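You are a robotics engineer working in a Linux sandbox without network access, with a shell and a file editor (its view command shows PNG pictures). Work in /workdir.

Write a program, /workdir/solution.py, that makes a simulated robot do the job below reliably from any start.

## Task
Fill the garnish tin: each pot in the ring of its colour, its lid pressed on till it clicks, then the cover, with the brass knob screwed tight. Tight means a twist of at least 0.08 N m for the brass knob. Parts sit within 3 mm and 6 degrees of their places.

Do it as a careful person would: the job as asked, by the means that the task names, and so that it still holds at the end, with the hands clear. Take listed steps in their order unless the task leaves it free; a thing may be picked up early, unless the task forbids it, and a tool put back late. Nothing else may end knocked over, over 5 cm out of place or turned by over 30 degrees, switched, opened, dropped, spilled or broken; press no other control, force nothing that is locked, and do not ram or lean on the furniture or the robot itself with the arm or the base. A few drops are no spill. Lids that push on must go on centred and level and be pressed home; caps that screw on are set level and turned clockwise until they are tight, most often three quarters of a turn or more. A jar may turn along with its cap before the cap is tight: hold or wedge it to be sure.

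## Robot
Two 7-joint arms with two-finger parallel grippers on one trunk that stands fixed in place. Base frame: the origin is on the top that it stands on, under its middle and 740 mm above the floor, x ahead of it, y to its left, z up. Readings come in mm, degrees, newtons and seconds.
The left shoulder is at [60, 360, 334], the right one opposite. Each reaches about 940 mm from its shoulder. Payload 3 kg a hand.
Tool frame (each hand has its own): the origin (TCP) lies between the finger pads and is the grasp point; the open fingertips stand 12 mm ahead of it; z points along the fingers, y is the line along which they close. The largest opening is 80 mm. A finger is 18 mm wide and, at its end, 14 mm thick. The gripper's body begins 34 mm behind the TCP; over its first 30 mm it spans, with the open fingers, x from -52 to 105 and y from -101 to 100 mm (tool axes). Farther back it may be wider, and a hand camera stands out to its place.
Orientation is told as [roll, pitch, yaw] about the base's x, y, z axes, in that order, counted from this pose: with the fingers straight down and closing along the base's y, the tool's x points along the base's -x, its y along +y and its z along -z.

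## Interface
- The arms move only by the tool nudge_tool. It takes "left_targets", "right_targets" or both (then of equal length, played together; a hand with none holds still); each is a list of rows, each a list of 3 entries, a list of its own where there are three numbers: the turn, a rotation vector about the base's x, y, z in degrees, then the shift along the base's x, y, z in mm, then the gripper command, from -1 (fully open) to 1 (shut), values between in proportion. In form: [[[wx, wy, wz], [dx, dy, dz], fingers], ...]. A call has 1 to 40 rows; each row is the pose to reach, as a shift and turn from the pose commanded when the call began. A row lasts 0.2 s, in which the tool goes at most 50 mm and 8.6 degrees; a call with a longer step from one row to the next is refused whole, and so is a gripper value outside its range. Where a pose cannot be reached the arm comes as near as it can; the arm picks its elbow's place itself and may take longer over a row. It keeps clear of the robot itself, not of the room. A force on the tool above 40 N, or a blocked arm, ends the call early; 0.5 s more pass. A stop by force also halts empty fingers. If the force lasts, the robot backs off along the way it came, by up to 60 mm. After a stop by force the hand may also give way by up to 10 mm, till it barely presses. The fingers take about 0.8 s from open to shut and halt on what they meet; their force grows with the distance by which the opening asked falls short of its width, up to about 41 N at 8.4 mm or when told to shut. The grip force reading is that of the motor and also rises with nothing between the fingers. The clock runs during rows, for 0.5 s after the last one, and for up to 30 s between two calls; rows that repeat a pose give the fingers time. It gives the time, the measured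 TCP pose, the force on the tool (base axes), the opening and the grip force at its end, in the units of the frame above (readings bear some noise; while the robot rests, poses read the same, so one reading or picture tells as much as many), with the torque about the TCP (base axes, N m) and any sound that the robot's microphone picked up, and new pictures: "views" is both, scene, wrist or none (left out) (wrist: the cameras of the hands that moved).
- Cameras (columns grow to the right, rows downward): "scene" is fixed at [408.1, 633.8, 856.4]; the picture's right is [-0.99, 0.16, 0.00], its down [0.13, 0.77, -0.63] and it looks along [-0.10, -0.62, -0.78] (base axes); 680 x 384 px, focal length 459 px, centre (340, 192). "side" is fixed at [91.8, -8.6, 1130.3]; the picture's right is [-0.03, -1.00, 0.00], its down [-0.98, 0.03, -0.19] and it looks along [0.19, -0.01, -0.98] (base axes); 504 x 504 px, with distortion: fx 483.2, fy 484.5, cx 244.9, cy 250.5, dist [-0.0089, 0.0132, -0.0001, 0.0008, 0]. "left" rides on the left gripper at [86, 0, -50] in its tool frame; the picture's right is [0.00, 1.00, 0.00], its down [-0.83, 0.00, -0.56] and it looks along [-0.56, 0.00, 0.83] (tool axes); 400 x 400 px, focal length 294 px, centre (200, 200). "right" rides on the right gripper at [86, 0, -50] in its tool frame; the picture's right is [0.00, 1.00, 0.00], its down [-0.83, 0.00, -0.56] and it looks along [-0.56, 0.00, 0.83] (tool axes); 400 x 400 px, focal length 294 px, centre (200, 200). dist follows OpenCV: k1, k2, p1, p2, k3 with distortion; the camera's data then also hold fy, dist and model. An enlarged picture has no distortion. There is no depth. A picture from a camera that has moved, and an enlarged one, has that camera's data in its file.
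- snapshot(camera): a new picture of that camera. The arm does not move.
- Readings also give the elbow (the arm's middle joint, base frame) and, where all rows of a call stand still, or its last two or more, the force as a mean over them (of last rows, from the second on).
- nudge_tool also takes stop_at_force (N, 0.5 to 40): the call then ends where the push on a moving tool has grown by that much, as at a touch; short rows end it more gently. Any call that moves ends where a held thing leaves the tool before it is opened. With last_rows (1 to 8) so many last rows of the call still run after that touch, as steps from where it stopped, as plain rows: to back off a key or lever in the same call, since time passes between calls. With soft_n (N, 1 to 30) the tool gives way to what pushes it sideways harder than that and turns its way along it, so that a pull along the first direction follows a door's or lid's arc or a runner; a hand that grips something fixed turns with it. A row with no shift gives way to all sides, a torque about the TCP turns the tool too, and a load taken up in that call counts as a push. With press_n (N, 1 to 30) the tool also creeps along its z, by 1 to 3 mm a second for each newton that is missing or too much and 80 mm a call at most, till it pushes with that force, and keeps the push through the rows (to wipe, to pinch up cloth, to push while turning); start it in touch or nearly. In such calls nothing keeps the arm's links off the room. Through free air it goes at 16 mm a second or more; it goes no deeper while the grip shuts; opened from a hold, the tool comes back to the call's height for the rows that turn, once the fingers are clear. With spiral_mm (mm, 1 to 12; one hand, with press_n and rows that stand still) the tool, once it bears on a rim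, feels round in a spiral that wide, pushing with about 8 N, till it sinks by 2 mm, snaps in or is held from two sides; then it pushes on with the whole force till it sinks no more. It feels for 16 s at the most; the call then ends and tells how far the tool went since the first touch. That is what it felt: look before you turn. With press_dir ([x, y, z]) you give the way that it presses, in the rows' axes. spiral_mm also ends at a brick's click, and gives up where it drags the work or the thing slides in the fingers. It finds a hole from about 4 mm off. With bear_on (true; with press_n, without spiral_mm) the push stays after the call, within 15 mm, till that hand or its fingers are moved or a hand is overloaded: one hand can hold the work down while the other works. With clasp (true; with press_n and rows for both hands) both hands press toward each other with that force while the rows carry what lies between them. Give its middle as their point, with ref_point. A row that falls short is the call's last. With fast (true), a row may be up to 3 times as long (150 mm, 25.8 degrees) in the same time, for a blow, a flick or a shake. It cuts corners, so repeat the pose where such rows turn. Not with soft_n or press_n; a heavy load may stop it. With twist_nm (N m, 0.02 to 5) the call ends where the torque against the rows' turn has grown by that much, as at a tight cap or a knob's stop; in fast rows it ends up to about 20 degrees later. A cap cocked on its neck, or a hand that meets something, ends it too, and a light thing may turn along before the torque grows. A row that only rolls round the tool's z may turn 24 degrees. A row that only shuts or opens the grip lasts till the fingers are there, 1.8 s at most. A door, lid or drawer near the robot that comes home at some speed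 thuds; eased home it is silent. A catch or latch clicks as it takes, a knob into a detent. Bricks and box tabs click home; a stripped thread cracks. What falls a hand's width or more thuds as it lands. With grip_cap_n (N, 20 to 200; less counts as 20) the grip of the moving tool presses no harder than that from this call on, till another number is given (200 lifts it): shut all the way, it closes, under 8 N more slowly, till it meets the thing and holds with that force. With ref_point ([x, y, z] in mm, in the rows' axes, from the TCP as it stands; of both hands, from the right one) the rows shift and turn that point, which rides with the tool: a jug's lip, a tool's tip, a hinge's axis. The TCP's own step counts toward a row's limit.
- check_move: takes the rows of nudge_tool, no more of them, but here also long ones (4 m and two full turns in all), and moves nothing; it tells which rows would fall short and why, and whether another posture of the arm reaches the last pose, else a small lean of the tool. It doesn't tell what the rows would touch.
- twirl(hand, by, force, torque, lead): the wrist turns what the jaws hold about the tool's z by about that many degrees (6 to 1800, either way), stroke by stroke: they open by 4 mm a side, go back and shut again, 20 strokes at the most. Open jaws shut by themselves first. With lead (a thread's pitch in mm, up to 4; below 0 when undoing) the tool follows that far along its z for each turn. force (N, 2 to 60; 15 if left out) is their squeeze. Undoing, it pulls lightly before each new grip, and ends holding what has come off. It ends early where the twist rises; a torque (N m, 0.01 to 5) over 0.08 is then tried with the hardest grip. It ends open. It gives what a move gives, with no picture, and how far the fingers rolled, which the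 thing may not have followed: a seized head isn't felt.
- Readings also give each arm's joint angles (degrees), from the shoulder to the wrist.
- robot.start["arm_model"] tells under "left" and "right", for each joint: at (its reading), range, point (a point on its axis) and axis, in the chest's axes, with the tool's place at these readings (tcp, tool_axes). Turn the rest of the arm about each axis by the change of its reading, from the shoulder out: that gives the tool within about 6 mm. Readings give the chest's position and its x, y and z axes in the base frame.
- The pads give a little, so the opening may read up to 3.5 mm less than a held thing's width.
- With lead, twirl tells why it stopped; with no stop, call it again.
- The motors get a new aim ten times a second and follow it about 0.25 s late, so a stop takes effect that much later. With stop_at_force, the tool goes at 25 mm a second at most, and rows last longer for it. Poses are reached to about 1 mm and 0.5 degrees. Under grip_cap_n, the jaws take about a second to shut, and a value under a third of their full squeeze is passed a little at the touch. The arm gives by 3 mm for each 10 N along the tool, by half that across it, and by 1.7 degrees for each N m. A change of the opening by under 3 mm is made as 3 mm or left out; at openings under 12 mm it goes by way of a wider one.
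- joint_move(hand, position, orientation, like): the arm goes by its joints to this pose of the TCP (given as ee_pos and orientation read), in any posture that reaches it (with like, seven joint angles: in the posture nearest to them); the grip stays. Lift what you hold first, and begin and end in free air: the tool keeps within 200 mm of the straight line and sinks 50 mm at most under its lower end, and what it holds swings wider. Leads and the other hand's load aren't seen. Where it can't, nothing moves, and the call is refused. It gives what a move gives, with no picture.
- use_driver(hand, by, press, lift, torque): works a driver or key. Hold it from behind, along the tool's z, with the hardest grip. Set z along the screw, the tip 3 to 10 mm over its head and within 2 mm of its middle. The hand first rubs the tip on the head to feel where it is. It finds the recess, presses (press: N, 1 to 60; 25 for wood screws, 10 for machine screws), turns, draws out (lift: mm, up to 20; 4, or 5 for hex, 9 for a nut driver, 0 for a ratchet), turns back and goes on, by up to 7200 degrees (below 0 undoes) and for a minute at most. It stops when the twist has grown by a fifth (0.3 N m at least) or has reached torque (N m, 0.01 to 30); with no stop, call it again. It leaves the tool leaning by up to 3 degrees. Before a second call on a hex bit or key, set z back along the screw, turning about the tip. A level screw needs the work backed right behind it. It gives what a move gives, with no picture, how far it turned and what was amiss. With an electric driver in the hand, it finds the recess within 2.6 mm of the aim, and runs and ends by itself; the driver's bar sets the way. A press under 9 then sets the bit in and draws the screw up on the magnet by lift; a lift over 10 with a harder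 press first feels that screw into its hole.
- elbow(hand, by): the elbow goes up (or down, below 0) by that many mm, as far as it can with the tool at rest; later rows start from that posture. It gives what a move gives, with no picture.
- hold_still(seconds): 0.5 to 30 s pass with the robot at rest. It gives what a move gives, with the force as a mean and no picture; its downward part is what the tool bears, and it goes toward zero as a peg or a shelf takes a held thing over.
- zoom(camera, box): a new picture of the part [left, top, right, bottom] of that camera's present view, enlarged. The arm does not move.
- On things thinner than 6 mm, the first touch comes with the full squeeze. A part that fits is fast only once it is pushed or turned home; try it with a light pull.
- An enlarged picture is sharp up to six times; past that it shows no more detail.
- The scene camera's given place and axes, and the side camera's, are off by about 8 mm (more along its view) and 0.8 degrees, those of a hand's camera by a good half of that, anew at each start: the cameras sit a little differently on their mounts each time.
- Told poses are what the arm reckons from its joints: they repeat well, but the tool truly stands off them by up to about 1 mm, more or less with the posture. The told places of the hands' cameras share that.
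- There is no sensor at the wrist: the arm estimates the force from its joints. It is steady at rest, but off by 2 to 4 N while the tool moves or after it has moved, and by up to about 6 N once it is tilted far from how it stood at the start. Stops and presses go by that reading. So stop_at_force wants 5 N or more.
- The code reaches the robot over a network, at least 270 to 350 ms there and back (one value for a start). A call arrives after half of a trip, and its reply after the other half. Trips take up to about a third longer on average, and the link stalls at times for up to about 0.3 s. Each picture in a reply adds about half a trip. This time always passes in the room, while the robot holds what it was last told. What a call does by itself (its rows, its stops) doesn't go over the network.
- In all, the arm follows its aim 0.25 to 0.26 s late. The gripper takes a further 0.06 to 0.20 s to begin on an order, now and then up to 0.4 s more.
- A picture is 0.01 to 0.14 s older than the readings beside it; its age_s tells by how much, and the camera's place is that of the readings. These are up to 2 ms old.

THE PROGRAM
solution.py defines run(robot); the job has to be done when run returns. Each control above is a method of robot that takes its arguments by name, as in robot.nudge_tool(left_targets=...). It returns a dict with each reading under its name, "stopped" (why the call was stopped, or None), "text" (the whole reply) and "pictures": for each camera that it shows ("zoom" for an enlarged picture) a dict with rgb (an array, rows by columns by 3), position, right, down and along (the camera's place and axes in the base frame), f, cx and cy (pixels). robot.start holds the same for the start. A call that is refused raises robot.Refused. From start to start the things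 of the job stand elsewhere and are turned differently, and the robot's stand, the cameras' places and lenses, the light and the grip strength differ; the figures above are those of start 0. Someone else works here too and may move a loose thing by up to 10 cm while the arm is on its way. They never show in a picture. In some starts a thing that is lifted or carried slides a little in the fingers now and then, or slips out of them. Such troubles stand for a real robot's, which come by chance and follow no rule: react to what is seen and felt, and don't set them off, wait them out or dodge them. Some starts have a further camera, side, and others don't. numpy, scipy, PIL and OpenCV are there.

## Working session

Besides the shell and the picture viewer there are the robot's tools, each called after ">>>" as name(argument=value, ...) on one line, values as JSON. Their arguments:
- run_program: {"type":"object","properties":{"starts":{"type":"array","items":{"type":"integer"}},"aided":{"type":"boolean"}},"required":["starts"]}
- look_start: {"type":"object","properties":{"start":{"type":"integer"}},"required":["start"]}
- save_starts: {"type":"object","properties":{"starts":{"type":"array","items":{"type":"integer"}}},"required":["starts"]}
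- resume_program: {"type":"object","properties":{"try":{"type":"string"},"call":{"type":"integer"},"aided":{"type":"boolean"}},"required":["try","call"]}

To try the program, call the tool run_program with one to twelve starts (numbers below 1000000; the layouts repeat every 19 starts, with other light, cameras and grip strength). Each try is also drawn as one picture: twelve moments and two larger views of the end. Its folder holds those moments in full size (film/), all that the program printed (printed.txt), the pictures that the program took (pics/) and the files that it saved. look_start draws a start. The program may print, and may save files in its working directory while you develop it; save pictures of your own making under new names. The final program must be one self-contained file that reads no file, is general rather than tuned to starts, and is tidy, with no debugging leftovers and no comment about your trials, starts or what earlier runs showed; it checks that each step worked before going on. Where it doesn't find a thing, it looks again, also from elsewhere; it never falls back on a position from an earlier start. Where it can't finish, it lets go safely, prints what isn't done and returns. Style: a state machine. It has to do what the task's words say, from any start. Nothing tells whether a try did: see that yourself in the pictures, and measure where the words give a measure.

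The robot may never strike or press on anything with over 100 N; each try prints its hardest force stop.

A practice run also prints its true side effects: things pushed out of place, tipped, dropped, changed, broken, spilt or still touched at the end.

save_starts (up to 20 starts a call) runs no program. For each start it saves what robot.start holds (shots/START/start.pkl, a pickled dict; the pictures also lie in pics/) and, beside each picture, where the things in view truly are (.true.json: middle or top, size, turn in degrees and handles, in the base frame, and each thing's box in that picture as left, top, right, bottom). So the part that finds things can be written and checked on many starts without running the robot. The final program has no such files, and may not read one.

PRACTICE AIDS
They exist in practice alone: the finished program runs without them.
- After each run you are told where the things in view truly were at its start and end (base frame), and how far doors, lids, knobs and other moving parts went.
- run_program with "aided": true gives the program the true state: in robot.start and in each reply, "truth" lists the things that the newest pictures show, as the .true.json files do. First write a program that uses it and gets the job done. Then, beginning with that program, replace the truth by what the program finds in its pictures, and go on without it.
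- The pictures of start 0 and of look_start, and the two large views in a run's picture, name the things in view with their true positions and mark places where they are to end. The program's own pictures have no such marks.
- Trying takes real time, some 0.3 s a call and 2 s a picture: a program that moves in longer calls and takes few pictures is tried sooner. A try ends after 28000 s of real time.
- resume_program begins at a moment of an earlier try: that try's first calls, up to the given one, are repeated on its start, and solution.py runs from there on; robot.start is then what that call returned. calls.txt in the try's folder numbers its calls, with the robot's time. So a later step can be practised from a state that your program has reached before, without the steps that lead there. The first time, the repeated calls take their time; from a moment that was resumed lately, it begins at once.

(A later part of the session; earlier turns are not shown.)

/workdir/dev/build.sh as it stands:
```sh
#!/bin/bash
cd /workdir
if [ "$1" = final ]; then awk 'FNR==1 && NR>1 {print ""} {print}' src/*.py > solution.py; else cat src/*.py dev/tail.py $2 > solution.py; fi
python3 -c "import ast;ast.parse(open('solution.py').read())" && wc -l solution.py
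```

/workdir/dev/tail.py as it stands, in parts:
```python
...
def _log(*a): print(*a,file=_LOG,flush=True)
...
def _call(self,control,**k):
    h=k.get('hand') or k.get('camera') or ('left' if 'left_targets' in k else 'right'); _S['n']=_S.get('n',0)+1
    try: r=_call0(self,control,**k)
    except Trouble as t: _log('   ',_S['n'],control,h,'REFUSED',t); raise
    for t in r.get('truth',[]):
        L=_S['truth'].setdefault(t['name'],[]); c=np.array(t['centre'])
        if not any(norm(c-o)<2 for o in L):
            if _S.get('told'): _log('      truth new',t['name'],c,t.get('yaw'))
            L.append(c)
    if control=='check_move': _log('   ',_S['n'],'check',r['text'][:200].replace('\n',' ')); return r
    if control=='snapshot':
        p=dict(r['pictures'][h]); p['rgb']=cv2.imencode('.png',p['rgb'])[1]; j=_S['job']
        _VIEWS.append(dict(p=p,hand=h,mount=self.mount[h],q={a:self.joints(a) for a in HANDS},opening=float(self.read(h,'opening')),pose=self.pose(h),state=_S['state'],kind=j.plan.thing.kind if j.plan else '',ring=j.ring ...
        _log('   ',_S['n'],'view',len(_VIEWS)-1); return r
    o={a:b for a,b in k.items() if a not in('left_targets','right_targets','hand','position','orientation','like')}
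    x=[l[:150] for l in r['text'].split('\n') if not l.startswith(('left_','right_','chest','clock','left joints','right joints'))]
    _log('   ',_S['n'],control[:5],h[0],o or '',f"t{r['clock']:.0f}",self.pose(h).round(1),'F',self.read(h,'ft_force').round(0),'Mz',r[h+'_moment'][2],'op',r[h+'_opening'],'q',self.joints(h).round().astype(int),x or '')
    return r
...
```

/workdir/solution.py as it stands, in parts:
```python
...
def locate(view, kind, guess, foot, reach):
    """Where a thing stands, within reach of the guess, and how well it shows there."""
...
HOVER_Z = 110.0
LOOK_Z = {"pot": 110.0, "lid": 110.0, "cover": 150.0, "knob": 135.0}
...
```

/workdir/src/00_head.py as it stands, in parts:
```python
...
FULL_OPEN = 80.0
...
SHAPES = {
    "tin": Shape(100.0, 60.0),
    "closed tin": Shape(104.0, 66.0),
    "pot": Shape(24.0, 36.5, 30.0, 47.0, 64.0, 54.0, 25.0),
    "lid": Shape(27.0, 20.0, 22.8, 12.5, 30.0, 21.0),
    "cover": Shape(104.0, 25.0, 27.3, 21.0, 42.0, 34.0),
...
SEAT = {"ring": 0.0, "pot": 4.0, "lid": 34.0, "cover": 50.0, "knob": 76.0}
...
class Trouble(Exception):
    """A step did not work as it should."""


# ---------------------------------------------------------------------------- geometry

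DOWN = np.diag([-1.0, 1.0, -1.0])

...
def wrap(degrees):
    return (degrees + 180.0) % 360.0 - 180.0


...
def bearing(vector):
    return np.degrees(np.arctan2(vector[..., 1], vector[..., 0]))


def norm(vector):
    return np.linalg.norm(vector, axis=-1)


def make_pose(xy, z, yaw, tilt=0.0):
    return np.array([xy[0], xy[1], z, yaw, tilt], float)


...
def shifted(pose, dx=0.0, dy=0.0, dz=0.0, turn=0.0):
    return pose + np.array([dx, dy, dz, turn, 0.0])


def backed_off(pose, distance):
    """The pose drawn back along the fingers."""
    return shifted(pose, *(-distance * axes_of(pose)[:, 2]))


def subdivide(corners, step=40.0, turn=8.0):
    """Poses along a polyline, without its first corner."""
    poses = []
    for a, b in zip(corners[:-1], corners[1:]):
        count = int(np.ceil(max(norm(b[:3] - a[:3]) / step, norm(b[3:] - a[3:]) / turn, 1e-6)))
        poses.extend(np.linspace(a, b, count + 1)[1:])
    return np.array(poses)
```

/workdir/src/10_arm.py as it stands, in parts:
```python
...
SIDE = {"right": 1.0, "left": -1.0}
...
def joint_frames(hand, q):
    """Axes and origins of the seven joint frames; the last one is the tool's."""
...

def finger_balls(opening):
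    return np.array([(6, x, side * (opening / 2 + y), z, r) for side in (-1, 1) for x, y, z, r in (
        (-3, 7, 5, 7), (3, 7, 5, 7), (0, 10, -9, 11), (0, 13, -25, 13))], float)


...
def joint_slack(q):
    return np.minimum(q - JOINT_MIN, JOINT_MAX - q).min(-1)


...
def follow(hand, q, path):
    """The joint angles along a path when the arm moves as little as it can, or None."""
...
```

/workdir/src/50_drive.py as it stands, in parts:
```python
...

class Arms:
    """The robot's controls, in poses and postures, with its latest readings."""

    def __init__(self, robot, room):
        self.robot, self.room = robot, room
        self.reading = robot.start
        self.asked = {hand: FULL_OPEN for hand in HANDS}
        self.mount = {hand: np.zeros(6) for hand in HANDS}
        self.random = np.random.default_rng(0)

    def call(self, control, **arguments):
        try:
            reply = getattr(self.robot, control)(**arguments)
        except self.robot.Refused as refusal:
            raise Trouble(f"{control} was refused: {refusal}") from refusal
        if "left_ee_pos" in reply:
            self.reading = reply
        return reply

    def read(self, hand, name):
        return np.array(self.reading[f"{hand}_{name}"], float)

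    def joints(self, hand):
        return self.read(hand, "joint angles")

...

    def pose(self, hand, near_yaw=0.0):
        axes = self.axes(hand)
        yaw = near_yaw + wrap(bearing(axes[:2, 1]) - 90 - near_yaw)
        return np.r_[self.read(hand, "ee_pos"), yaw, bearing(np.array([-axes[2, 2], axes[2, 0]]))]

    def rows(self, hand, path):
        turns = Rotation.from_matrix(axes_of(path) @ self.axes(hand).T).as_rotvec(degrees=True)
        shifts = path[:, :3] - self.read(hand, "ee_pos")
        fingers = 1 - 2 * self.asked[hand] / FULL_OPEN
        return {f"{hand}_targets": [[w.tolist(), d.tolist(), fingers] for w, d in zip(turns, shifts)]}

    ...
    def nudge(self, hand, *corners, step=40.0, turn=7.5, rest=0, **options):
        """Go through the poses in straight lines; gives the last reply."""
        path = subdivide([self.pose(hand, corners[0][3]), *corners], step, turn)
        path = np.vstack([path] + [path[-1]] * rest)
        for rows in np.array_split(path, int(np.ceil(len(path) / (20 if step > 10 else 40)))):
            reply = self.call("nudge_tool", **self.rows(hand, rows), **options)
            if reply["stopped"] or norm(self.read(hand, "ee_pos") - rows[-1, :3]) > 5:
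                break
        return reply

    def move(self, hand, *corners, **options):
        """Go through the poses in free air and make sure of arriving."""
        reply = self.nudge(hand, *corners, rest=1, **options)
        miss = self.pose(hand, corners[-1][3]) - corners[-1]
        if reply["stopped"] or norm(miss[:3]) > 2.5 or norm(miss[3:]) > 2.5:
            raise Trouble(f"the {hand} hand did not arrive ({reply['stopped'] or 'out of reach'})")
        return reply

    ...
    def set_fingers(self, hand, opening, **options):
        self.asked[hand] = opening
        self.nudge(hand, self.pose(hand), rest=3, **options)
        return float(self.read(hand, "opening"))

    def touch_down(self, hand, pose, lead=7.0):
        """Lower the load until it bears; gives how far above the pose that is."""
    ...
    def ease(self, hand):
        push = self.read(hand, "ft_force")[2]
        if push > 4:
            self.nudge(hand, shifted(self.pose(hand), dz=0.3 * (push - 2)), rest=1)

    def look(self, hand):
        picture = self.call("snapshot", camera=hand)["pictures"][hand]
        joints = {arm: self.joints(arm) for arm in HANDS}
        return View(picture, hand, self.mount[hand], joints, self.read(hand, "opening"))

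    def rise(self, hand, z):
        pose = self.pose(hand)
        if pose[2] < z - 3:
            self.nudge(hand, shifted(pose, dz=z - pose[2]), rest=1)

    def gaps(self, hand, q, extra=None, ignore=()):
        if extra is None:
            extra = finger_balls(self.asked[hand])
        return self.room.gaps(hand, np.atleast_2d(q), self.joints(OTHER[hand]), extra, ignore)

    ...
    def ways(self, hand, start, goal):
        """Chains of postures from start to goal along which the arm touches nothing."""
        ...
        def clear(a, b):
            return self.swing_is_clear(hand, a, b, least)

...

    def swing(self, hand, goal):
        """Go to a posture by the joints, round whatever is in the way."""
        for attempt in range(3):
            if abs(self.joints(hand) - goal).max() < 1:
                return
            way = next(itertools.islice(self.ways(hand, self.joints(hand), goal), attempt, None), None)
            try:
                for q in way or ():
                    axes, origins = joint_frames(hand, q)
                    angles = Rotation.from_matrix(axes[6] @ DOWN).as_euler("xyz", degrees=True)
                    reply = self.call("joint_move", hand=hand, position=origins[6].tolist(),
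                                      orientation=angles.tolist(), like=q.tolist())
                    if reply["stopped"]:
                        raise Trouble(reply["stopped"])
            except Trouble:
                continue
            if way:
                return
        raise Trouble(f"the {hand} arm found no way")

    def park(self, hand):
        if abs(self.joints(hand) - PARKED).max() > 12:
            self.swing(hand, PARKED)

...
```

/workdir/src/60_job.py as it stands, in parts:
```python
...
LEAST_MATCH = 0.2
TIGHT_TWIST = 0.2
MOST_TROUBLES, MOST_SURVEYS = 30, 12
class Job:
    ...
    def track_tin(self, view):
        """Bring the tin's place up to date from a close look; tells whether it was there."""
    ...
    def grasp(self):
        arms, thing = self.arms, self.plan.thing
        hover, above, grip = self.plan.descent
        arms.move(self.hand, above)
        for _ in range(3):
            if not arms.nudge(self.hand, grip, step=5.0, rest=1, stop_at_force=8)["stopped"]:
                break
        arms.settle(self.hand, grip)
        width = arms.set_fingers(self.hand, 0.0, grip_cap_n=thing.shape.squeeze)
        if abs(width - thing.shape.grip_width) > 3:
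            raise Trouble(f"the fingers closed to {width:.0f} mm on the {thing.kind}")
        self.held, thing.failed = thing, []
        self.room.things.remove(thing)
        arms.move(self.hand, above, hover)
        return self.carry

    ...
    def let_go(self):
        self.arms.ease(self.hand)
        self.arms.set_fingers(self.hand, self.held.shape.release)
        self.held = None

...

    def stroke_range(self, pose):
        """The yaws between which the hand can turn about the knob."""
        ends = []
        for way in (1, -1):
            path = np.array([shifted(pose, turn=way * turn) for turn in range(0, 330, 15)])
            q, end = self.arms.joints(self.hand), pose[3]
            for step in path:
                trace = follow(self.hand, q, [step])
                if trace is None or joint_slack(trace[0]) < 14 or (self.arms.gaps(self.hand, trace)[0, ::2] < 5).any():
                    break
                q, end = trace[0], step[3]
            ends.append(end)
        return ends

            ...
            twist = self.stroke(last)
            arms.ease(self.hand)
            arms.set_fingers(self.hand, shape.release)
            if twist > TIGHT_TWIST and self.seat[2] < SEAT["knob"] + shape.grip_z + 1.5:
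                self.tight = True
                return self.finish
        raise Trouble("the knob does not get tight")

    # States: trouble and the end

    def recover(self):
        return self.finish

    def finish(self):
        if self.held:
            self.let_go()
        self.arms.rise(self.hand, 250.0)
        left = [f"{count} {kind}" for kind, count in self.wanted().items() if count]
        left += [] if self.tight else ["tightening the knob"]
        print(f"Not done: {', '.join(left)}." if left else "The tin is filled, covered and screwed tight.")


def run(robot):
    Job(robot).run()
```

```bash
cd /workdir; python3 - <<'EOF'
import re
p='src/50_drive.py'; s=open(p).read()
old=s[s.index('    def swing(self, hand, goal):'):s.index('    def park(self, hand):')]
new='''    def go_by_joints(self, hand, goal):
        """Go to a posture round whatever is in the way; tells whether the arm got there."""
        for attempt in range(2):
            way = next(itertools.islice(self.ways(hand, self.joints(hand), goal), attempt, None), None)
            try:
                for q in way or ():
                    axes, origins = joint_frames(hand, q)
                    angles = Rotation.from_matrix(axes[6] @ DOWN).as_euler("xyz", degrees=True)
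                    reply = self.call("joint_move", hand=hand, position=origins[6].tolist(),
                                      orientation=angles.tolist(), like=q.tolist())
                    if reply["stopped"]:
                        raise Trouble(f"the {hand} arm was stopped on its way ({reply['stopped']})")
                return way is not None
            except Refusal:
                continue
        return False

    def way_out(self, hand, q, shift):
        """The posture after a straight move by that shift, or None if that move is not clear."""
        pose = pose_of(hand, q)
        trace = follow(hand, q, subdivide([pose, shifted(pose, *shift)], 20.0))
        if trace is None or (self.gaps(hand, trace) < np.minimum(self.gaps(hand, q) - 2, 10.0)).any():
            return None
        return trace[-1]

    def swing(self, hand, goal):
        """Go to a posture; where the joints find no way, the first and last stretch are straight lines."""
        if abs(self.joints(hand) - goal).max() < 1 or self.go_by_joints(hand, goal):
            return
        shifts = DETOURS * [1, SIDE[hand], 1]
        for _ in range(2):
            for entry in (self.way_out(hand, goal, shift) for shift in shifts):
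                if entry is not None and self.go_by_joints(hand, entry):
                    self.move(hand, pose_of(hand, goal))
                    return
            for shift in shifts:
                if self.way_out(hand, self.joints(hand), shift) is not None:
                    self.move(hand, shifted(self.pose(hand), *shift))
                    break
        raise Trouble(f"the {hand} arm found no way")

'''
s=s.replace(old,new)
s=s.replace('''class Arms:
''','''# Straight ways out of a cramped place for the right hand; those of the left hand mirror them.
DETOURS = np.array([(60.0, -100.0, 60.0), (100.0, -180.0, 80.0), (0.0, 0.0, 170.0), (120.0, 0.0, 120.0)])


class Arms:
''')
s=s.replace('raise Trouble(f"{control} was refused: {refusal}") from refusal','raise Refusal(f"{control} was refused: {refusal}") from refusal')
old=s[s.index('    def pose(self, hand, near_yaw=0.0):'):s.index('    def rows(')]
s=s.replace(old,'''    def pose(self, hand, near_yaw=0.0):
        return pose_from(self.read(hand, "ee_pos"), self.axes(hand), near_yaw)

''')
open(p,'w').write(s)

p='src/00_head.py'; s=open(p).read()
s=s.replace('''    """A step did not work as it should."""
''','''    """A step did not work as it should."""


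class Refusal(Trouble):
    """The robot would not do what it was asked."""
''')
old=s[s.index('def backed_off'):s.index('def subdivide')]
s=s.replace(old,'''def pose_from(position, axes, near_yaw=0.0):
    yaw = near_yaw + wrap(bearing(axes[:2, 1]) - 90 - near_yaw)
    return np.r_[position, yaw, bearing(np.array([-axes[2, 2], axes[2, 0]]))]


''')
open(p,'w').write(s)

p='src/10_arm.py'; s=open(p).read()
s=s.replace('''def finger_balls(opening):''','''def pose_of(hand, q):
    axes, origins = joint_frames(hand, q)
    return pose_from(origins[6], axes[6])


def finger_balls(opening):''')
open(p,'w').write(s)

p='src/60_job.py'; s=open(p).read()
old=s[s.index('    def stroke_range'):s.index('    # States: trouble and the end')]
new='''    def stroke_range(self):
        """The yaws at which a clockwise stroke about the knob can begin and has to end."""
        arms, ends = self.arms, []
        for way in (1, -1):
            q, pose = arms.joints(self.hand), arms.pose(self.hand)
            for _ in range(22):
                trace = follow(self.hand, q, [shifted(pose, turn=15 * way)])
                if (trace is None or joint_slack(trace[0]) < min(16, joint_slack(q) - 1)
                        or (arms.gaps(self.hand, trace)[0, ::2] < 5).any()):
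                    break
                q, pose = trace[0], shifted(pose, turn=15 * way)
            ends.append(pose[3])
        spare = max(ends[0] - ends[1] - LONGEST_STROKE, 0) / 2
        return ends[0] - spare, ends[1] + spare

    def turn_to(self, yaw, **options):
        """Turn about the knob, the long way round if need be; tells whether that was stopped."""
        pose = self.arms.pose(self.hand, self.yaw)
        goal = np.r_[self.seat[:3], yaw, 0.0]
        if options:
            goal[:3] = pose[:3]
        reply = self.arms.nudge(self.hand, (pose + goal) / 2, goal, rest=1, turn=8.0 if options else 20.0, **options)
        self.yaw = self.yaw + wrap(self.arms.pose(self.hand)[3] - self.yaw) if reply["stopped"] else yaw
        return reply

    def start_thread(self):
        """Set the knob on the stud and turn it until it has sunk onto the thread."""
        arms = self.arms
        self.strokes = self.stroke_range()
        self.yaw = arms.pose(self.hand)[3]
        home = self.seat[2]
        self.seat[2] = LOOK_Z["knob"]
        self.turn_to(self.strokes[0])
        self.seat[2:4] = home + 7.0, self.yaw
        arms.touch_down(self.hand, self.seat)
        self.stroke()
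        if arms.pose(self.hand)[2] - home > 6.5:
            raise Trouble("the knob does not take the thread")
        self.knob_on = True
        self.let_go()
        return self.tighten

    def stroke(self):
        """Turn the knob clockwise; the push keeps cover and tin from turning along."""
        arms = self.arms
        arms.nudge(self.hand, arms.pose(self.hand), rest=4, press_n=KNOB_PUSH)
        self.q7 = arms.joints(self.hand)[6]
        reply = self.turn_to(self.strokes[1], press_n=KNOB_PUSH, twist_nm=TIGHT_TWIST)
        if reply["stopped"]:
            self.yaw = self.strokes[0] - abs(arms.joints(self.hand)[6] - self.q7)
            self.yaw = arms.pose(self.hand, self.yaw)[3]
        self.seat[:3] = arms.pose(self.hand)[:3]
        return "torque grew" in (reply["stopped"] or "")

    def tighten(self):
        """Turn the knob stroke by stroke until it takes the twist."""
        arms, shape = self.arms, SHAPES["knob"]
        stops = 0
        for _ in range(20):
            self.turn_to(self.strokes[0])
            self.turn_to(self.strokes[0])
            if abs(arms.set_fingers(self.hand, 0.0, grip_cap_n=200) - shape.grip_width) > 3:
                raise Trouble("the knob is not between the fingers")
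            stops = stops + 1 if self.stroke() else 0
            arms.ease(self.hand)
            arms.set_fingers(self.hand, shape.release)
            if stops == 2:
                self.tight = True
                arms.rise(self.hand, LOOK_Z["knob"])
                view = arms.look(self.hand)
                self.track_tin(view)
                locate(view, "knob", self.tin[:2], SEAT["knob"], 8.0)
                return self.finish
        raise Trouble("the knob does not get tight")

'''
s=s.replace(old,new)
s=s.replace('TIGHT_TWIST = 0.2','TIGHT_TWIST, KNOB_PUSH, LONGEST_STROKE = 0.3, 12, 270.0')
s=s.replace('''    def recover(self):
        return self.finish
''','''    def recover(self):
        """Free the hand and look afresh."""
        arms = self.arms
        if self.held and arms.read(self.hand, "opening") < self.held.shape.grip_width - 5:
            self.held = None
        if self.held:
            arms.look(self.hand)
            arms.rise(self.hand, LOOK_Z[self.held.kind])
            arms.look(self.hand)
            return self.finish
        arms.set_fingers(self.hand, self.plan.thing.shape.release if self.plan else FULL_OPEN)
        arms.rise(self.hand, HOVER_Z)
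        arms.look(self.hand)
        return self.survey
''')
s=s.replace('''        self.held, thing.failed = thing, []
''','''        self.held, thing.failed = thing, []
        arms.look(self.hand)
''')
open(p,'w').write(s)

p='src/50_drive.py'; s=open(p).read()
s=s.replace("np.ceil(len(path) / (20 if step > 10 else 40))","np.ceil(len(path) / (40 if options else 20))")
open(p,'w').write(s)

p='dev/tail.py'; s=open(p).read()
s=s.replace("""    if control=='check_move':""","""    j=_S.get('job'); note=''
    if j and j.held and 'left_ee_pos' in self.reading:
        P=self.read(j.hand,'ee_pos'); A=self.axes(j.hand)
        T=[t for t in r.get('truth',[]) if j.held.kind==t['name'].split()[-1]]
        if T:
            t=min(T,key=lambda t:norm(np.array(t['centre'])-P)); d=(np.array(t['centre'])-P)@A
            note=f"in hand {d.round(1)} tilt {t.get('tilt')}"
    if control=='check_move':""")
s=s.replace("""            if _S.get('told'): _log""","""            if _S.get('told') and not (_S['job'].held and _S['job'].held.kind==t['name'].split()[-1] and norm(c-self.read(_S['job'].hand,'ee_pos'))<30): _log""")
s=s.replace("""_log('   ',_S['n'],'view',len(_VIEWS)-1); return r""","""_log('   ',_S['n'],'view',len(_VIEWS)-1,note); return r""")
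s=s.replace(""".astype(int),x or '')""",""".astype(int),note,x or '')""")
s=s.replace("""x=[l[:150] for l in r['text'].split('\\n') if not l.startswith(('left_','right_','chest','clock','left joints','right joints'))]""","""x=[l.replace('the force on the tool changed by as much as was asked','TOUCH').replace('the torque grew by the amount asked','TWIST').split('; the commanded')[0][:200] for l in r['text'].split('\\n') if not l.startswith(('left_','right_','chest','clock','left joints','right joints'))]""")
open(p,'w').write(s)
EOF
dev/build.sh; python3 -m pyflakes solution.py 2>&1 | head
```

```text
1585 solution.py
python3.13: No module named pyflakes
```

```bash
cd /workdir; python3 - <<'EOF'
p='src/50_drive.py'; s=open(p).read()
s=s.replace('''    def pose(self, hand, near_yaw=0.0):
        return pose_from(''','''    def pose(self, hand, near_yaw=None):
        """The measured pose; unless told otherwise, its yaw counts the wrist's full turns too."""
        if near_yaw is None:
            near_yaw = SIDE[hand] * self.joints(hand) @ [1, 0, 1, 0, -1, 0, -1]
        return pose_from(''')
open(p,'w').write(s)
p='src/60_job.py'; s=open(p).read()
old=s[s.index('    def turn_to'):s.index('    def tighten')]
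new='''    def wind_up(self, xyz):
        """Turn the hand back to where a stroke begins."""
        goal = np.r_[xyz, self.strokes[0], 0.0]
        self.arms.nudge(self.hand, (self.arms.pose(self.hand) + goal) / 2, goal, turn=20.0)
        self.arms.move(self.hand, goal)

    def stroke(self):
        """Turn the knob clockwise, pushing so that cover and tin stay; tells whether it took the twist."""
        arms = self.arms
        arms.nudge(self.hand, arms.pose(self.hand), rest=4, press_n=KNOB_PUSH)
        pose = arms.pose(self.hand)
        goal = np.r_[pose[:3], self.strokes[1], 0.0]
        reply = arms.nudge(self.hand, (pose + goal) / 2, goal, rest=1, press_n=KNOB_PUSH, twist_nm=TIGHT_TWIST)
        self.seat[2] = arms.pose(self.hand)[2]
        arms.ease(self.hand)
        return "torque grew" in (reply["stopped"] or "")

    def start_thread(self):
        """Set the knob on the stud and turn it until it has sunk onto the thread."""
        self.strokes, home = self.stroke_range(), self.seat[2]
        self.wind_up(np.r_[self.seat[:2], LOOK_Z["knob"]])
        self.arms.touch_down(self.hand, make_pose(self.seat[:2], home + 7.0, self.strokes[0]))
        self.stroke()
        if self.seat[2] - home > 6.5:
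            raise Trouble("the knob does not take the thread")
        self.knob_on = True
        self.let_go()
        return self.tighten

'''
s=s.replace(old,new)
s=s.replace('''            self.turn_to(self.strokes[0])
            self.turn_to(self.strokes[0])
''','''            self.wind_up(self.seat[:3])
''')
s=s.replace('''            arms.ease(self.hand)
            arms.set_fingers(self.hand, shape.release)
            if stops''','''            arms.set_fingers(self.hand, shape.release)
            if stops''')
open(p,'w').write(s)
EOF
dev/build.sh
```

```text
1576 solution.py
```

>>> run_program(starts=[0,1,3,5], aided=true)

```text
start 0: the program did not end by itself; ended at 34874 s after 104440 calls; force stops 0; side effects: none; picture: runs/016_start0/film.png
truly, at the start (base frame, mm): garnish tin middle [370.0, -24.0, 30.0], turned -84.0 degrees; candied fruit pot middle [200.0, -331.0, 18.0], turned 74.0 degrees; pistachio pot middle [180.0, -202.0, 18.0], turned -16.0 degrees; coconut pot middle [593.0, -320.0, 18.0], turned 115.0 degrees; raisin pot middle [426.0, -200.0, 18.0], turned -10.0 degrees; cashew pot middle [399.0, -459.0, 18.0], turned 53.0 degrees; almond pot middle [291.0, -342.0, 18.0], turned 64.0 degrees; rose petal pot middle [71.0, -230.0, 18.0], turned -11.0 degrees; tin cover middle [416.0, 239.0, 18.0], turned -91.0 degrees; pot lid middle [222.0, 328.0, 10.0], turned -170.0 degrees; pot lid middle [256.0, 141.0, 10.0], turned -117.0 degrees; pot lid middle [97.0, 184.0, 10.0], turned 48.0 degrees; pot lid middle [197.0, 36.0, 10.0], turned -116.0 degrees; pot lid middle [149.0, -71.0, 10.0], turned -149.0 degrees; pot lid middle [327.0, -190.0, 10.0], turned 84.0 degrees; pot lid middle [245.0, -426.0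, 10.0], turned -108.0 degrees
truly, at the end (base frame, mm): garnish tin middle [370.0, -24.0, 30.0], turned -84.0 degrees; candied fruit pot middle [370.0, -24.0, 22.0], turned -25.0 degrees; pistachio pot middle [377.0, -90.0, 22.0], turned -58.0 degrees; coconut pot middle [430.0, -52.0, 22.0], turned 45.0 degrees; raisin pot middle [424.0, 14.0, 22.0], turned -109.0 degrees; cashew pot middle [364.0, 42.0, 22.0], turned -17.0 degrees; almond pot middle [309.0, 2.0, 22.0], turned 100.0 degrees; rose petal pot middle [71.0, -230.0, 18.0], turned -11.0 degrees; tin cover middle [416.0, 239.0, 18.0], turned -91.0 degrees; pot lid middle [222.0, 328.0, 10.0], turned -170.0 degrees; pot lid middle [256.0, 141.0, 10.0], turned -117.0 degrees; pot lid middle [97.0, 184.0, 10.0], turned 48.0 degrees; pot lid middle [197.0, 36.0, 10.0], turned -116.0 degrees; pot lid middle [149.0, -71.0, 10.0], turned -149.0 degrees; pot lid middle [327.0, -190.0, 10.0], turned 84.0 degrees; pot lid middle [245.0, -426.0, 10.0], turned -108.0 degrees
was refused: row 1 steps farther than a row can; nothing moved.
Trouble: nudge_tool was refused: row 1 steps farther than a row can; nothing moved.
Trouble: nudge_tool was refused: row 1 steps farther than a row can; nothing moved.
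Trouble: nudge_tool was refused: row 1 steps farther than a row can; nothing moved.
Trouble: nudge_tool was refused: row 1 steps farther than a row can; nothing moved.
Trouble: nudge_tool was refused: row 1 steps farther than a row can; nothing moved.
Trouble: nudge_tool was refused: row 1 steps farther than a row can; nothing moved.
Trouble: nudge_tool was refused: row 1 steps farther than a row can; nothing moved.
Trouble: nudge_tool was refused: row 1 steps farther than a row can; nothing moved.
Trouble: nudge_tool was refused: row 1 steps farther than a row can; nothing moved.
Trouble: nudge_tool was refused: row 1 steps farther than a row can; nothing moved.
Trouble: nudge_tool was refused: row 1 steps farther than a row can; nothing moved.
Trouble: nudge_tool was refused: row 1 steps farther than a row can; nothing moved.
Trouble: nudge_tool was refused: row 1 steps farther than a row can; nothing moved.
Trouble: nudge_tool was refused: row 1 steps farther than a row can; nothing moved.
Trouble: nudge_tool was refused: row 1 steps farther than a row can; nothing moved.
Trouble: nudge_tool was refused: row 1 steps farther than a row can; nothing moved.
Trouble: nudge_tool was refused: row 1 steps farther than a row can; nothing moved.
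Trouble: nudge_tool was refused: row 1 steps farther than a row can; nothing moved.
Trouble: nudge_tool was refused: row 1 steps farther than a row can; nothing moved.
Trouble: nudge_tool was refused: row 1 steps farther than a row can; nothing moved.
Trouble: nudge_tool was refused: row 1 steps farther than a row can; nothing moved.
Trouble: nudge_tool was refused: row 1 steps farther than a row can; nothing moved.
Trouble: nudge_tool was refused: row 1 steps farther than a row can; nothing moved.
Trouble: nudge_tool was refused: row 1 steps farther than a row can; nothing moved.
Trouble: nudge_tool was refused: row 1 steps farther than a row can; nothing moved.
Trouble: nudge_tool was refused: row 1 steps farther than a row can; nothing moved.
Trouble: nudge_tool was refused: row 1 steps farther than a row can; nothing moved.
Trouble: nudge_tool was refused: row 1 steps farther than a row can; nothing moved.
Trouble: nudge_tool was refused: row 1 steps farther than a row can; nothing moved.

start 1: the program ran to its end; ended at 642 s after 341 calls; force stops 0; side effects: none; picture: runs/016_start1/film.png
truly, at the start (base frame, mm): garnish tin middle [354.0, 90.0, 30.0], turned -87.0 degrees; candied fruit pot middle [191.0, -280.0, 18.0], turned 133.0 degrees; pistachio pot middle [500.0, -278.0, 18.0], turned 155.0 degrees; coconut pot middle [454.0, -83.0, 18.0], turned -100.0 degrees; raisin pot middle [565.0, -179.0, 18.0], turned 137.0 degrees; cashew pot middle [430.0, -172.0, 18.0], turned -96.0 degrees; almond pot middle [314.0, -254.0, 18.0], turned -94.0 degrees; rose petal pot middle [276.0, -325.0, 18.0], turned -2.0 degrees; tin cover middle [403.0, 325.0, 18.0], turned -90.0 degrees; pot lid middle [154.0, 239.0, 10.0], turned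 148.0 degrees; pot lid middle [175.0, 118.0, 10.0], turned -51.0 degrees; pot lid middle [224.0, 452.0, 10.0], turned -172.0 degrees; pot lid middle [246.0, 328.0, 10.0], turned 77.0 degrees; pot lid middle [258.0, -73.0, 10.0], turned 154.0 degrees; pot lid middle [116.0, -46.0, 10.0], turned -161.0 degrees; pot lid middle [120.0, -167.0, 10.0], turned 77.0 degrees
truly, at the end (base frame, mm): garnish tin middle [355.0, 88.0, 30.0], turned -90.0 degrees; candied fruit pot middle [356.0, 88.0, 22.0], turned 72.0 degrees; pistachio pot middle [355.0, 23.0, 22.0], turned 125.0 degrees; coconut pot middle [412.0, 55.0, 22.0], turned -25.0 degrees; raisin pot middle [414.0, 120.0, 22.0], turned 137.0 degrees; cashew pot middle [356.0, 153.0, 22.0], turned -36.0 degrees; almond pot middle [298.0, 122.0, 22.0], turned 175.0 degrees; rose petal pot middle [297.0, 55.0, 22.0], turned -33.0 degrees; tin cover middle [403.0, 325.0, 18.0], turned -90.0 degrees; pot lid middle [154.0, 239.0, 10.0], turned 148.0 degrees; pot lid middle [356.0, 88.0, 44.0], turned -82.0 degrees; pot lid middle [224.0, 452.0, 10.0], turned -172.0 degrees; pot lid middle [246.0, 328.0, 10.0], turned 77.0 degrees; pot lid middle [414.0, 120.0, 44.0], turned 154.0 degrees; pot lid middle [298.0, 122.0, 44.0], turned 142.0 degrees; pot lid middle [356.0, 153.0, 44.0], turned 106.0 degrees
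The pot is not where it was; looking again.
Trouble: the lid does not click.
Not done: 4 lid, 1 cover, 1 knob, tightening the knob.

start 3: the program ran to its end; ended at 1126 s after 568 calls; force stops 0; side effects: none; picture: runs/016_start3/film.png
truly, at the start (base frame, mm): garnish tin middle [338.0, 85.0, 30.0], turned -100.0 degrees; candied fruit pot middle [43.0, -146.0, 18.0], turned 105.0 degrees; pistachio pot middle [471.0, -233.0, 18.0], turned 68.0 degrees; coconut pot middle [299.0, -317.0, 18.0], turned 2.0 degrees; raisin pot middle [458.0, -136.0, 18.0], turned -80.0 degrees; cashew pot middle [556.0, -324.0, 18.0], turned -126.0 degrees; almond pot middle [609.0, -221.0, 18.0], turned -5.0 degrees; rose petal pot middle [465.0, -331.0, 18.0], turned -8.0 degrees; tin cover middle [346.0, 367.0, 18.0], turned -90.0 degrees; pot lid middle [189.0, 279.0, 10.0], turned -104.0 degrees; pot lid middle [187.0, 426.0, 10.0], turned -30.0 degrees; pot lid middle [103.0, 102.0, 10.0], turned -6.0 degrees; pot lid middle [348.0, -236.0, 10.0], turned 173.0 degrees; pot lid middle [378.0, -152.0, 10.0], turned 67.0 degrees; pot lid middle [112.0, -62.0, 10.0], turned 92.0 degrees; pot lid middle [214.0, -171.0, 10.0], turned 145.0 degrees
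truly, at the end (base frame, mm): garnish tin middle [340.0, 88.0, 30.0], turned -100.0 degrees; candied fruit pot middle [339.0, 87.0, 22.0], turned 133.0 degrees; pistachio pot middle [329.0, 23.0, 22.0], turned -107.0 degrees; coconut pot middle [390.0, 45.0, 22.0], turned -38.0 degrees; raisin pot middle [401.0, 110.0, 22.0], turned -106.0 degrees; cashew pot middle [352.0, 153.0, 22.0], turned 163.0 degrees; almond pot middle [290.0, 130.0, 22.0], turned 135.0 degrees; rose petal pot middle [279.0, 66.0, 22.0], turned 43.0 degrees; tin cover middle [346.0, 367.0, 18.0], turned -90.0 degrees; pot lid middle [189.0, 279.0, 10.0], turned -104.0 degrees; pot lid middle [187.0, 426.0, 10.0], turned -30.0 degrees; pot lid middle [103.0, 102.0, 10.0], turned -6.0 degrees; pot lid middle [339.0, 87.0, 44.0], turned -160.0 degrees; pot lid middle [378.0, -152.0, 10.0], turned 67.0 degrees; pot lid middle [112.0, -62.0, 10.0], turned 92.0 degrees; pot lid middle [214.0, -171.0, 10.0], turned 145.0 degrees
Trouble: the left hand did not arrive (stopped in row 11 (left hand): the held thing left the tool; the commanded pose is now the measured one).
No pot is to be seen; looking again.
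No pot is to be seen; looking again.
No pot is to be seen; looking again.
No pot is to be seen; looking again.
No pot is to be seen; looking again.
Trouble: the fingers closed to 56 mm on the pot.
Trouble: the lid does not click.
Not done: 7 lid, 1 cover, 1 knob, tightening the knob.

start 5: the program ran to its end; ended at 1776 s after 853 calls; force stops 0; side effects: none; picture: runs/016_start5/film.png
truly, at the start (base frame, mm): garnish tin middle [411.0, -112.0, 30.0], turned -95.0 degrees; candied fruit pot middle [228.0, -117.0, 18.0], turned 161.0 degrees; pistachio pot middle [267.0, -371.0, 18.0], turned -76.0 degrees; coconut pot middle [314.0, -288.0, 18.0], turned -26.0 degrees; raisin pot middle [474.0, -366.0, 18.0], turned -36.0 degrees; cashew pot middle [448.0, -458.0, 18.0], turned 134.0 degrees; almond pot middle [224.0, -455.0, 18.0], turned -66.0 degrees; rose petal pot middle [585.0, -466.0, 18.0], turned -170.0 degrees; tin cover middle [348.0, 167.0, 18.0], turned 97.0 degrees; pot lid middle [116.0, 186.0, 10.0], turned 120.0 degrees; pot lid middle [172.0, 64.0, 10.0], turned -94.0 degrees; pot lid middle [235.0, -37.0, 10.0], turned 83.0 degrees; pot lid middle [101.0, -138.0, 10.0], turned 95.0 degrees; pot lid middle [134.0, -52.0, 10.0], turned -4.0 degrees; pot lid middle [215.0, -288.0, 10.0], turned 73.0 degrees; pot lid middle [338.0, -497.0, 10.0], turned 118.0 degrees
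truly, at the end (base frame, mm): garnish tin middle [410.0, -112.0, 30.0], turned -95.0 degrees; candied fruit pot middle [409.0, -112.0, 22.0], turned 156.0 degrees; pistachio pot middle [404.0, -177.0, 22.0], turned -81.0 degrees; coconut pot middle [463.0, -150.0, 22.0], turned 104.0 degrees; raisin pot middle [469.0, -85.0, 22.0], turned -41.0 degrees; cashew pot middle [415.0, -47.0, 22.0], turned 100.0 degrees; almond pot middle [224.0, -455.0, 18.0], turned -66.0 degrees; rose petal pot middle [349.0, -140.0, 22.0], turned 155.0 degrees; tin cover middle [348.0, 167.0, 18.0], turned 97.0 degrees; pot lid middle [116.0, 186.0, 10.0], turned 120.0 degrees; pot lid middle [172.0, 64.0, 10.0], turned -94.0 degrees; pot lid middle [235.0, -37.0, 10.0], turned 83.0 degrees; pot lid middle [101.0, -138.0, 10.0], turned 95.0 degrees; pot lid middle [134.0, -52.0, 10.0], turned -4.0 degrees; pot lid middle [215.0, -288.0, 10.0], turned 73.0 degrees; pot lid middle [338.0, -497.0, 10.0], turned 118.0 degrees
Trouble: the left hand did not arrive (out of reach).
Trouble: the left hand did not arrive (out of reach).
Trouble: the left hand did not arrive (out of reach).
Trouble: the left hand did not arrive (out of reach).
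Trouble: the left hand did not arrive (out of reach).
Trouble: the left hand did not arrive (out of reach).
Trouble: the left hand did not arrive (out of reach).
Trouble: the left hand did not arrive (out of reach).
Trouble: the left hand did not arrive (out of reach).
Trouble: the left hand did not arrive (out of reach).
Trouble: the left hand did not arrive (out of reach).
Trouble: the left hand did not arrive (out of reach).
Not done: 1 pot, 7 lid, 1 cover, 1 knob, tightening the knob.
```

```bash
cd /workdir; ls -la runs/016_start0 | head -20; du -sh runs/016*; grep -n -m3 "TROUBLE" runs/016_start0/log.txt; n=$(grep -n -m1 "TROUBLE" runs/016_start0/log.txt | cut -d: -f1); sed -n "$((n-22)),$((n+8))p" runs/016_start0/log.txt | cut -c1-250; tail -3 runs/016_start0/log.txt | cut -c1-250; for s in 1 3 5; do tail -1 runs/016_start$s/log.txt; done
```

```text
total 31252
drwxr-xr-x  4 agent agent     4096 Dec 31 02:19 .
drwxr-xr-x 37 agent agent     4096 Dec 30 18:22 ..
-rw-r--r--  1 agent agent     7550 Jan  1  1970 calls.txt
drwxr-xr-x  2 agent agent     4096 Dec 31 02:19 film
-rw-r--r--  1 agent agent  1152377 Jan  1  1970 film.png
-rw-r--r--  1 agent agent 21436912 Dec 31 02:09 log.txt
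drwxr-xr-x  2 agent agent    12288 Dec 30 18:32 pics
-rw-r--r--  1 agent agent  8743177 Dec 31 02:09 printed.txt
-rw-r--r--  1 agent agent    73704 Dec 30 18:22 solution.py
-rw-r--r--  1 agent agent   180394 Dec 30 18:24 world1.pkl
-rw-r--r--  1 agent agent   180238 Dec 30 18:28 world2.pkl
-rw-r--r--  1 agent agent   180082 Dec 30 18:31 world3.pkl
56M	runs/016_start0
48M	runs/016_start1
88M	runs/016_start3
128M	runs/016_start5
213:TROUBLE the fingers closed to 28 mm on the pot
443:TROUBLE the left arm found no way
522:TROUBLE the left arm found no way
CHECK [256s]
    133 nudge l  t268 [ 309.5    2.3   34.7 -204.5    0. ] F [-0. -0.  0.] Mz 0.13 op 54.3 q [-14  45  58 141 -74  38 -99] in hand [-0.7 -0.4 12.7] tilt 0 
    134 nudge l  t270 [ 308.9    3.1  109.9 -204.5    0.1] F [1. 0. 0.] Mz -0.1 op 54.3 q [ -28   37   75  145  -60   42 -108]  
    135 view 39 
      locate tin [368.75 -24.54] 0.0 12.0 -> [368.3  -24.13] 0.51
      locate_tin [368.75 -24.54  35.63] 12.0 -> [368.3  -24.13  36.63] 0.51
      locate pot [307.72   2.06] 4.0 8.0 -> [308.29   1.97] 0.36
CHOOSE [259s]
  plan green pot left grip [ 179. -204.   30.  195.    0.] hover [ 179. -204.] to [376. -90.  34. 277.   0.]  ring 5
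APPROACH [259s]
    136 nudge l  t272 [ 308.9    3.   109.9 -204.5    0.1] F [1. 0. 0.] Mz -0.09 op 64.5 q [ -28   37   75  145  -60   42 -108]  
    137 joint l  t276 [ 319.2 -168.2  223.6 -167.2   13.3] F [0. 2. 0.] Mz 0.02 op 64.5 q [ 25  17  43 120 -33  48 -78]  
    138 joint l  t278 [ 179.  -203.5  109.2 -165.1   -0.2] F [1. 1. 1.] Mz 0.2 op 64.5 q [ 77  24   1 122   0  34 -87]  
    139 view 40 
      locate pot [ 179.07 -203.79] 0.0 14.0 -> [ 179.39 -202.03] 0.45
    140 check every row is in reach
GRASP [264s]
      truth new pistachio pot [ 190. -269.   18.] -17.0
    141 nudge l  t280 [ 179.5 -201.8   61.2 -165.1    0.3] F [1. 1. 1.] Mz 0.16 op 64.5 q [ 77  30   1 121  -1  28 -86]  
      truth new pistachio pot [ 194. -296.   18.] -17.0
    142 nudge l {'stop_at_force': 8} t283 [ 179.3 -201.5   29.8 -164.8   -0. ] F [1. 1. 1.] Mz 0.05 op 64.5 q [ 77  34   1 120  -2  26 -86]  
    143 nudge l {'grip_cap_n': 25.0} t284 [ 179.3 -202.7   29.9 -164.8   -0. ] F [1. 1. 1.] Mz -0.01 op 28.2 q [ 77  34   1 120  -2  26 -86]  
TROUBLE the fingers closed to 28 mm on the pot
RECOVER [267s]
    144 nudge l  t286 [ 179.3 -202.7   29.9 -164.8   -0. ] F [1. 2. 1.] Mz 0.01 op 54.3 q [ 77  34   1 120  -2  26 -86]  
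    145 nudge l  t288 [ 180.4 -202.   110.1 -164.8   -0. ] F [0. 0. 1.] Mz 0.09 op 54.3 q [ 77  24   1 122   0  34 -86]  
    146 view 41 
SURVEY [269s]
    147 nudge l  t289 [ 179.5 -201.5  170.  -164.8   -0.2] F [ 0. -0.  1.] Mz 0.02 op 54.3 q [ 76  17   2 122   0  41 -86]  
    148 nudge l  t291 [ 179.5 -201.9  170.  -164.8   -0. ] F [0. 0. 1.] Mz 0.0 op 80.1 q [ 76  17   2 122  -1  42 -86]  
    149 joint l  t295 [ 455.2  399.2  394.9 -138.4   21.3] F [-0.  2.  1.] Mz 0.08 op 80.1 q [ -23  -36   24  145  -12   61 -138]  
    104440 nudge_tool left REFUSED nudge_tool was refused: row 1 steps farther than a row can; nothing moved
TROUBLE nudge_tool was refused: row 1 steps farther than a row can; nothing moved
FINISH [27999s]
END 543
END 859
END 1225
```

```bash
cd /workdir; head -900 runs/016_start0/log.txt > /tmp/l0; mv /tmp/l0 runs/016_start0/log.txt; head -50 runs/016_start0/printed.txt > /tmp/p0; mv /tmp/p0 runs/016_start0/printed.txt; grep -n -E "plan |TROUBLE" runs/016_start0/log.txt | head -16 | cut -c1-200; sed -n 160,186p runs/016_start0/log.txt | cut -c1-200; sed -n 420,446p runs/016_start0/log.txt | cut -c1-200;  sed -n 520,535p runs/016_start0/log.txt | cut -c1-200
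```

```text
72:  plan red pot right grip [ 198. -334.   33.   30.   44.] hover [ 257. -323.] to [ 520. -430.   33.    0.   44.] aside ring 0
93:  plan red pot right grip [ 520. -430.   30.  105.    0.] hover [ 520. -430.] to [370. -25.  34.  36.   0.]  ring 0
126:  plan purple pot right grip [ 426. -199.   30.  135.    0.] hover [ 426. -199.] to [423.  14.  34.  36.   0.]  ring 1
159:  plan blue pot left grip [ 291. -343.   30.  120.    0.] hover [ 291. -343.] to [310.   2.  34. 156.   0.]  ring 3
199:  plan green pot left grip [ 179. -204.   30.  195.    0.] hover [ 179. -204.] to [376. -90.  34. 277.   0.]  ring 5
213:TROUBLE the fingers closed to 28 mm on the pot
266:  plan white pot right grip [ 593. -320.   30.   45.    0.] hover [ 593. -320.] to [423. -59.  34. -27.   0.]  ring 6
299:  plan yellow pot right grip [ 399. -459.   32.  150.  -12.] hover [ 399. -459.] to [ 480. -450.   32.  135.  -12.] aside ring 2
320:  plan yellow pot right grip [ 480. -450.   30.  150.    0.] hover [ 480. -450.] to [363.  40.  34.  96.   0.]  ring 2
353:  plan green pot left grip [ 193. -298.   32.  225.  -12.] hover [ 232. -290.] to [ 230. -150.   32.  270.  -12.] aside ring 5
381:  plan green pot left grip [ 230. -151.   30.    0.    0.] hover [ 230. -151.] to [377. -90.  34. -84.   0.]  ring 5
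414:  plan pink pot left grip [  69. -232.   32.  240.  -12.] hover [  68. -202.] to [ 230. -140.   32.  270.  -12.] aside ring 4
422:  plan pink pot left grip [  71. -230.   33.  270.  -24.] hover [  71. -230.] to [ 430. -210.   33.  225.  -24.] aside ring 4
434:  plan pink pot left grip [  71. -230.   33.   45.   44.] hover [  71. -230.] to [ 430. -210.   33.   90.   44.] aside ring 4
443:TROUBLE the left arm found no way
493:  plan pink pot left grip [  69. -232.   32.  240.  -12.] hover [  68. -202.] to [ 230. -150.   32.  270.  -12.] aside ring 4
APPROACH [228s]
    112 joint r  t231 [ 337.  -405.1  368.    15.    10.6] F [-0.  0.  0.] Mz 0.12 op 54.3 q [  1 -46  -3 152 -12  82 -13]  
    113 joint r  t234 [ 166.5 -758.1  360.7  -29.9   -0.1] F [ 0.  1. -0.] Mz 0.06 op 54.3 q [-72 -25  -3 140  -1  65 -44]  
    114 nudge l  t236 [166.8 757.3 360.6  30.   -0.2] F [0. 2. 1.] Mz -0.02 op 63.9 q [-72 -25  -3 140  -1  65 -44]  
    115 joint l  t241 [ 585.   233.9  578.3 -122.7    3.1] F [-0.  1.  0.] Mz -0.03 op 63.9 q [  15   -1    0   83   -3   97 -108]  
    116 joint_move left REFUSED joint_move was refused: it found no way there; nothing moved
    117 joint l  t243 [ 620.9  -25.5  553.4 -168.8   18.4] F [-1.  1.  0.] Mz -0.02 op 63.9 q [  46   13  -11   75   -6   74 -131]  
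    118 joint_move left REFUSED joint_move was refused: it found no way there; nothing moved
    119 joint l  t245 [ 350.8 -242.7  169.6 -240.1    0. ] F [ 0.  1. -1.] Mz 0.18 op 63.9 q [  65   31   -1   99    1   50 -176]  
    120 nudge l  t249 [ 291.2 -343.7  110.6 -239.9   -0.2] F [0. 1. 0.] Mz -0.07 op 63.9 q [  34   69   61   73  -60   71 -143]  
    121 view 36 
      locate pot [ 291.05 -343.41] 0.0 14.0 -> [ 290.74 -341.58] 0.58
    122 check every row is in reach
GRASP [239s]
    123 nudge l  t251 [ 290.2 -341.7   60.2 -239.9    0.2] F [-0.  1.  0.] Mz 0.01 op 63.9 q [  36   73   57   73  -62   66 -143]  
    124 nudge l {'stop_at_force': 8} t253 [ 291.5 -341.7   30.  -239.9   -0.2] F [-0.  0.  0.] Mz 0.09 op 63.9 q [  37   75   56   71  -62   64 -143]  
    125 nudge l {'grip_cap_n': 25.0} t255 [ 291.2 -341.6   30.2 -239.9    0.1] F [-0.  0.  0.] Mz 0.08 op 47.4 q [  37   75   55   71  -62   64 -143]  
    126 view 37 in hand [-0.6 -0.1 12.2] tilt 0
    127 nudge l  t257 [ 291.3 -342.6  110.1 -240.4   -0.3] F [ 1.  2. -0.] Mz -0.04 op 47.4 q [  34   69   61   73  -60   70 -144] in hand [-0.6 -0.1 12.1] tilt 1 
CARRY [245s]
    128 nudge l  t261 [ 309.6    1.4  110.  -203.6    0. ] F [-1.  1.  1.] Mz -0.08 op 47.4 q [ -28   38   76  144  -61   43 -106] in hand [-0.8 -0.3 13. ] tilt 0 
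AIM [249s]
    129 view 38 in hand [-0.4  0.6 13. ] tilt 0
      locate tin [370.54 -25.21] 0.0 12.0 -> [368.75 -24.54] 0.29
      locate_tin [370.54 -25.21  36.13] 12.0 -> [368.75 -24.54  35.63] 0.29
      locate ring [308.64   2.7 ] 0.0 2.5 -> [309.34   2.7 ] 0.5
      locate_load pot [309.6   1.4 110.  156.4   0. ] -> [ 0.86 -0.65] 0.38
    279 check left hand would fall short: row 1, 2, 3, 4 (row 1: the arm would meet the robot's body; short by 35.0 mm and 0.0 degrees; another posture of the arm reaches the last pose)
CHOOSE [459s]
  plan pink pot left grip [  71. -230.   33.  270.  -24.] hover [  71. -230.] to [ 430. -210.   33.  225.  -24.] aside ring 4
APPROACH [464s]
    280 nudge l  t539 [  68.6 -202.1  109.9 -119.9  -12.1] F [0. 1. 2.] Mz -0.08 op 63.9 q [ 78  21  10 132   9  18 -41]  
    281 joint_move left REFUSED joint_move was refused: it found no way there; nothing moved
    282 joint l  t541 [ 229.6 -159.6   75.   -87.    -3.2] F [-0.  2.  0.] Mz -0.03 op 63.9 q [ 74  25  -2 129  10  24 -24]  
    283 joint_move left REFUSED joint_move was refused: it found no way there; nothing moved
    284 joint l  t543 [ 191.  -230.4  231.2  -89.9  -24.2] F [ 1. -0.  2.] Mz -0.15 op 63.9 q [ 60  10  18 131   8  16 -20]  
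    285 nudge l  t546 [  71.4 -229.4  108.5  -90.   -24.1] F [ 0. -1.  1.] Mz -0.09 op 63.9 q [ 89  24   1 134  11  -2 -11]  
    286 view 77 
      locate pot [  71.25 -230.26] 0.0 14.0 -> [  71.48 -229.95] 0.59
    287 check left hand would fall short: row 1, 2, 3 (row 1: the arm would meet the robot's body; short by 27.0 mm and 0.0 degrees; another posture of the arm reaches the last pose)
CHOOSE [471s]
  plan pink pot left grip [  71. -230.   33.   45.   44.] hover [  71. -230.] to [ 430. -210.   33.   90.   44.] aside ring 4
APPROACH [477s]
    288 nudge l  t554 [  71.7 -230.2  108.7  -89.9  -23.7] F [0. 1. 1.] Mz 0.02 op 63.9 q [ 94  25  -2 133  19  -1 -17]  
    289 joint l  t557 [ 254.3 -163.9  150.5   15.5   19.3] F [0. 1. 1.] Mz 0.0 op 63.9 q [ 19  22  49 135  25  16  52]  
    290 joint_move left REFUSED joint_move was refused: it found no way there; nothing moved
    291 joint l  t559 [ 202.9 -152.    51.7   24.9   28.6] F [1. 1. 1.] Mz 0.12 op 63.9 q [ 28  35  41 133  28  14  58]  
    292 joint_move left REFUSED joint_move was refused: it found no way there; nothing moved
    293 nudge l  t561 [262.3 -51.7 112.2  25.1  28.6] F [1. 2. 1.] Mz 0.13 op 63.9 q [ 16  16  40 141  32  36  54]  
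    294 nudge l  t563 [322.1  47.8 171.8  25.   28.6] F [ 0. -0.  0.] Mz -0.04 op 63.9 q [  6  -1  36 146  34  53  41]  
TROUBLE the left arm found no way
RECOVER [487s]
    295 nudge l  t565 [322.   47.6 171.8  24.9  28.6] F [ 0. -0.  0.] Mz -0.03 op 54.0 q [  6  -1  36 146  34  53  41]  
    296 view 78 
    355 joint l  t701 [ 321.8 -149.3  100.1   56.    25.9] F [-0.  0.  1.] Mz 0.16 op 63.9 q [ 26  30  40 133  46  -1  64]  
    356 joint_move left REFUSED joint_move was refused: it found no way there; nothing moved
TROUBLE the left arm found no way
RECOVER [585s]
    357 nudge_tool left REFUSED nudge_tool was refused: row 1 steps farther than a row can; nothing moved
TROUBLE nudge_tool was refused: row 1 steps farther than a row can; nothing moved
RECOVER [585s]
    358 nudge_tool left REFUSED nudge_tool was refused: row 1 steps farther than a row can; nothing moved
TROUBLE nudge_tool was refused: row 1 steps farther than a row can; nothing moved
RECOVER [586s]
    359 nudge_tool left REFUSED nudge_tool was refused: row 1 steps farther than a row can; nothing moved
TROUBLE nudge_tool was refused: row 1 steps farther than a row can; nothing moved
RECOVER [586s]
    360 nudge_tool left REFUSED nudge_tool was refused: row 1 steps farther than a row can; nothing moved
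TROUBLE nudge_tool was refused: row 1 steps farther than a row can; nothing moved
RECOVER [586s]
```

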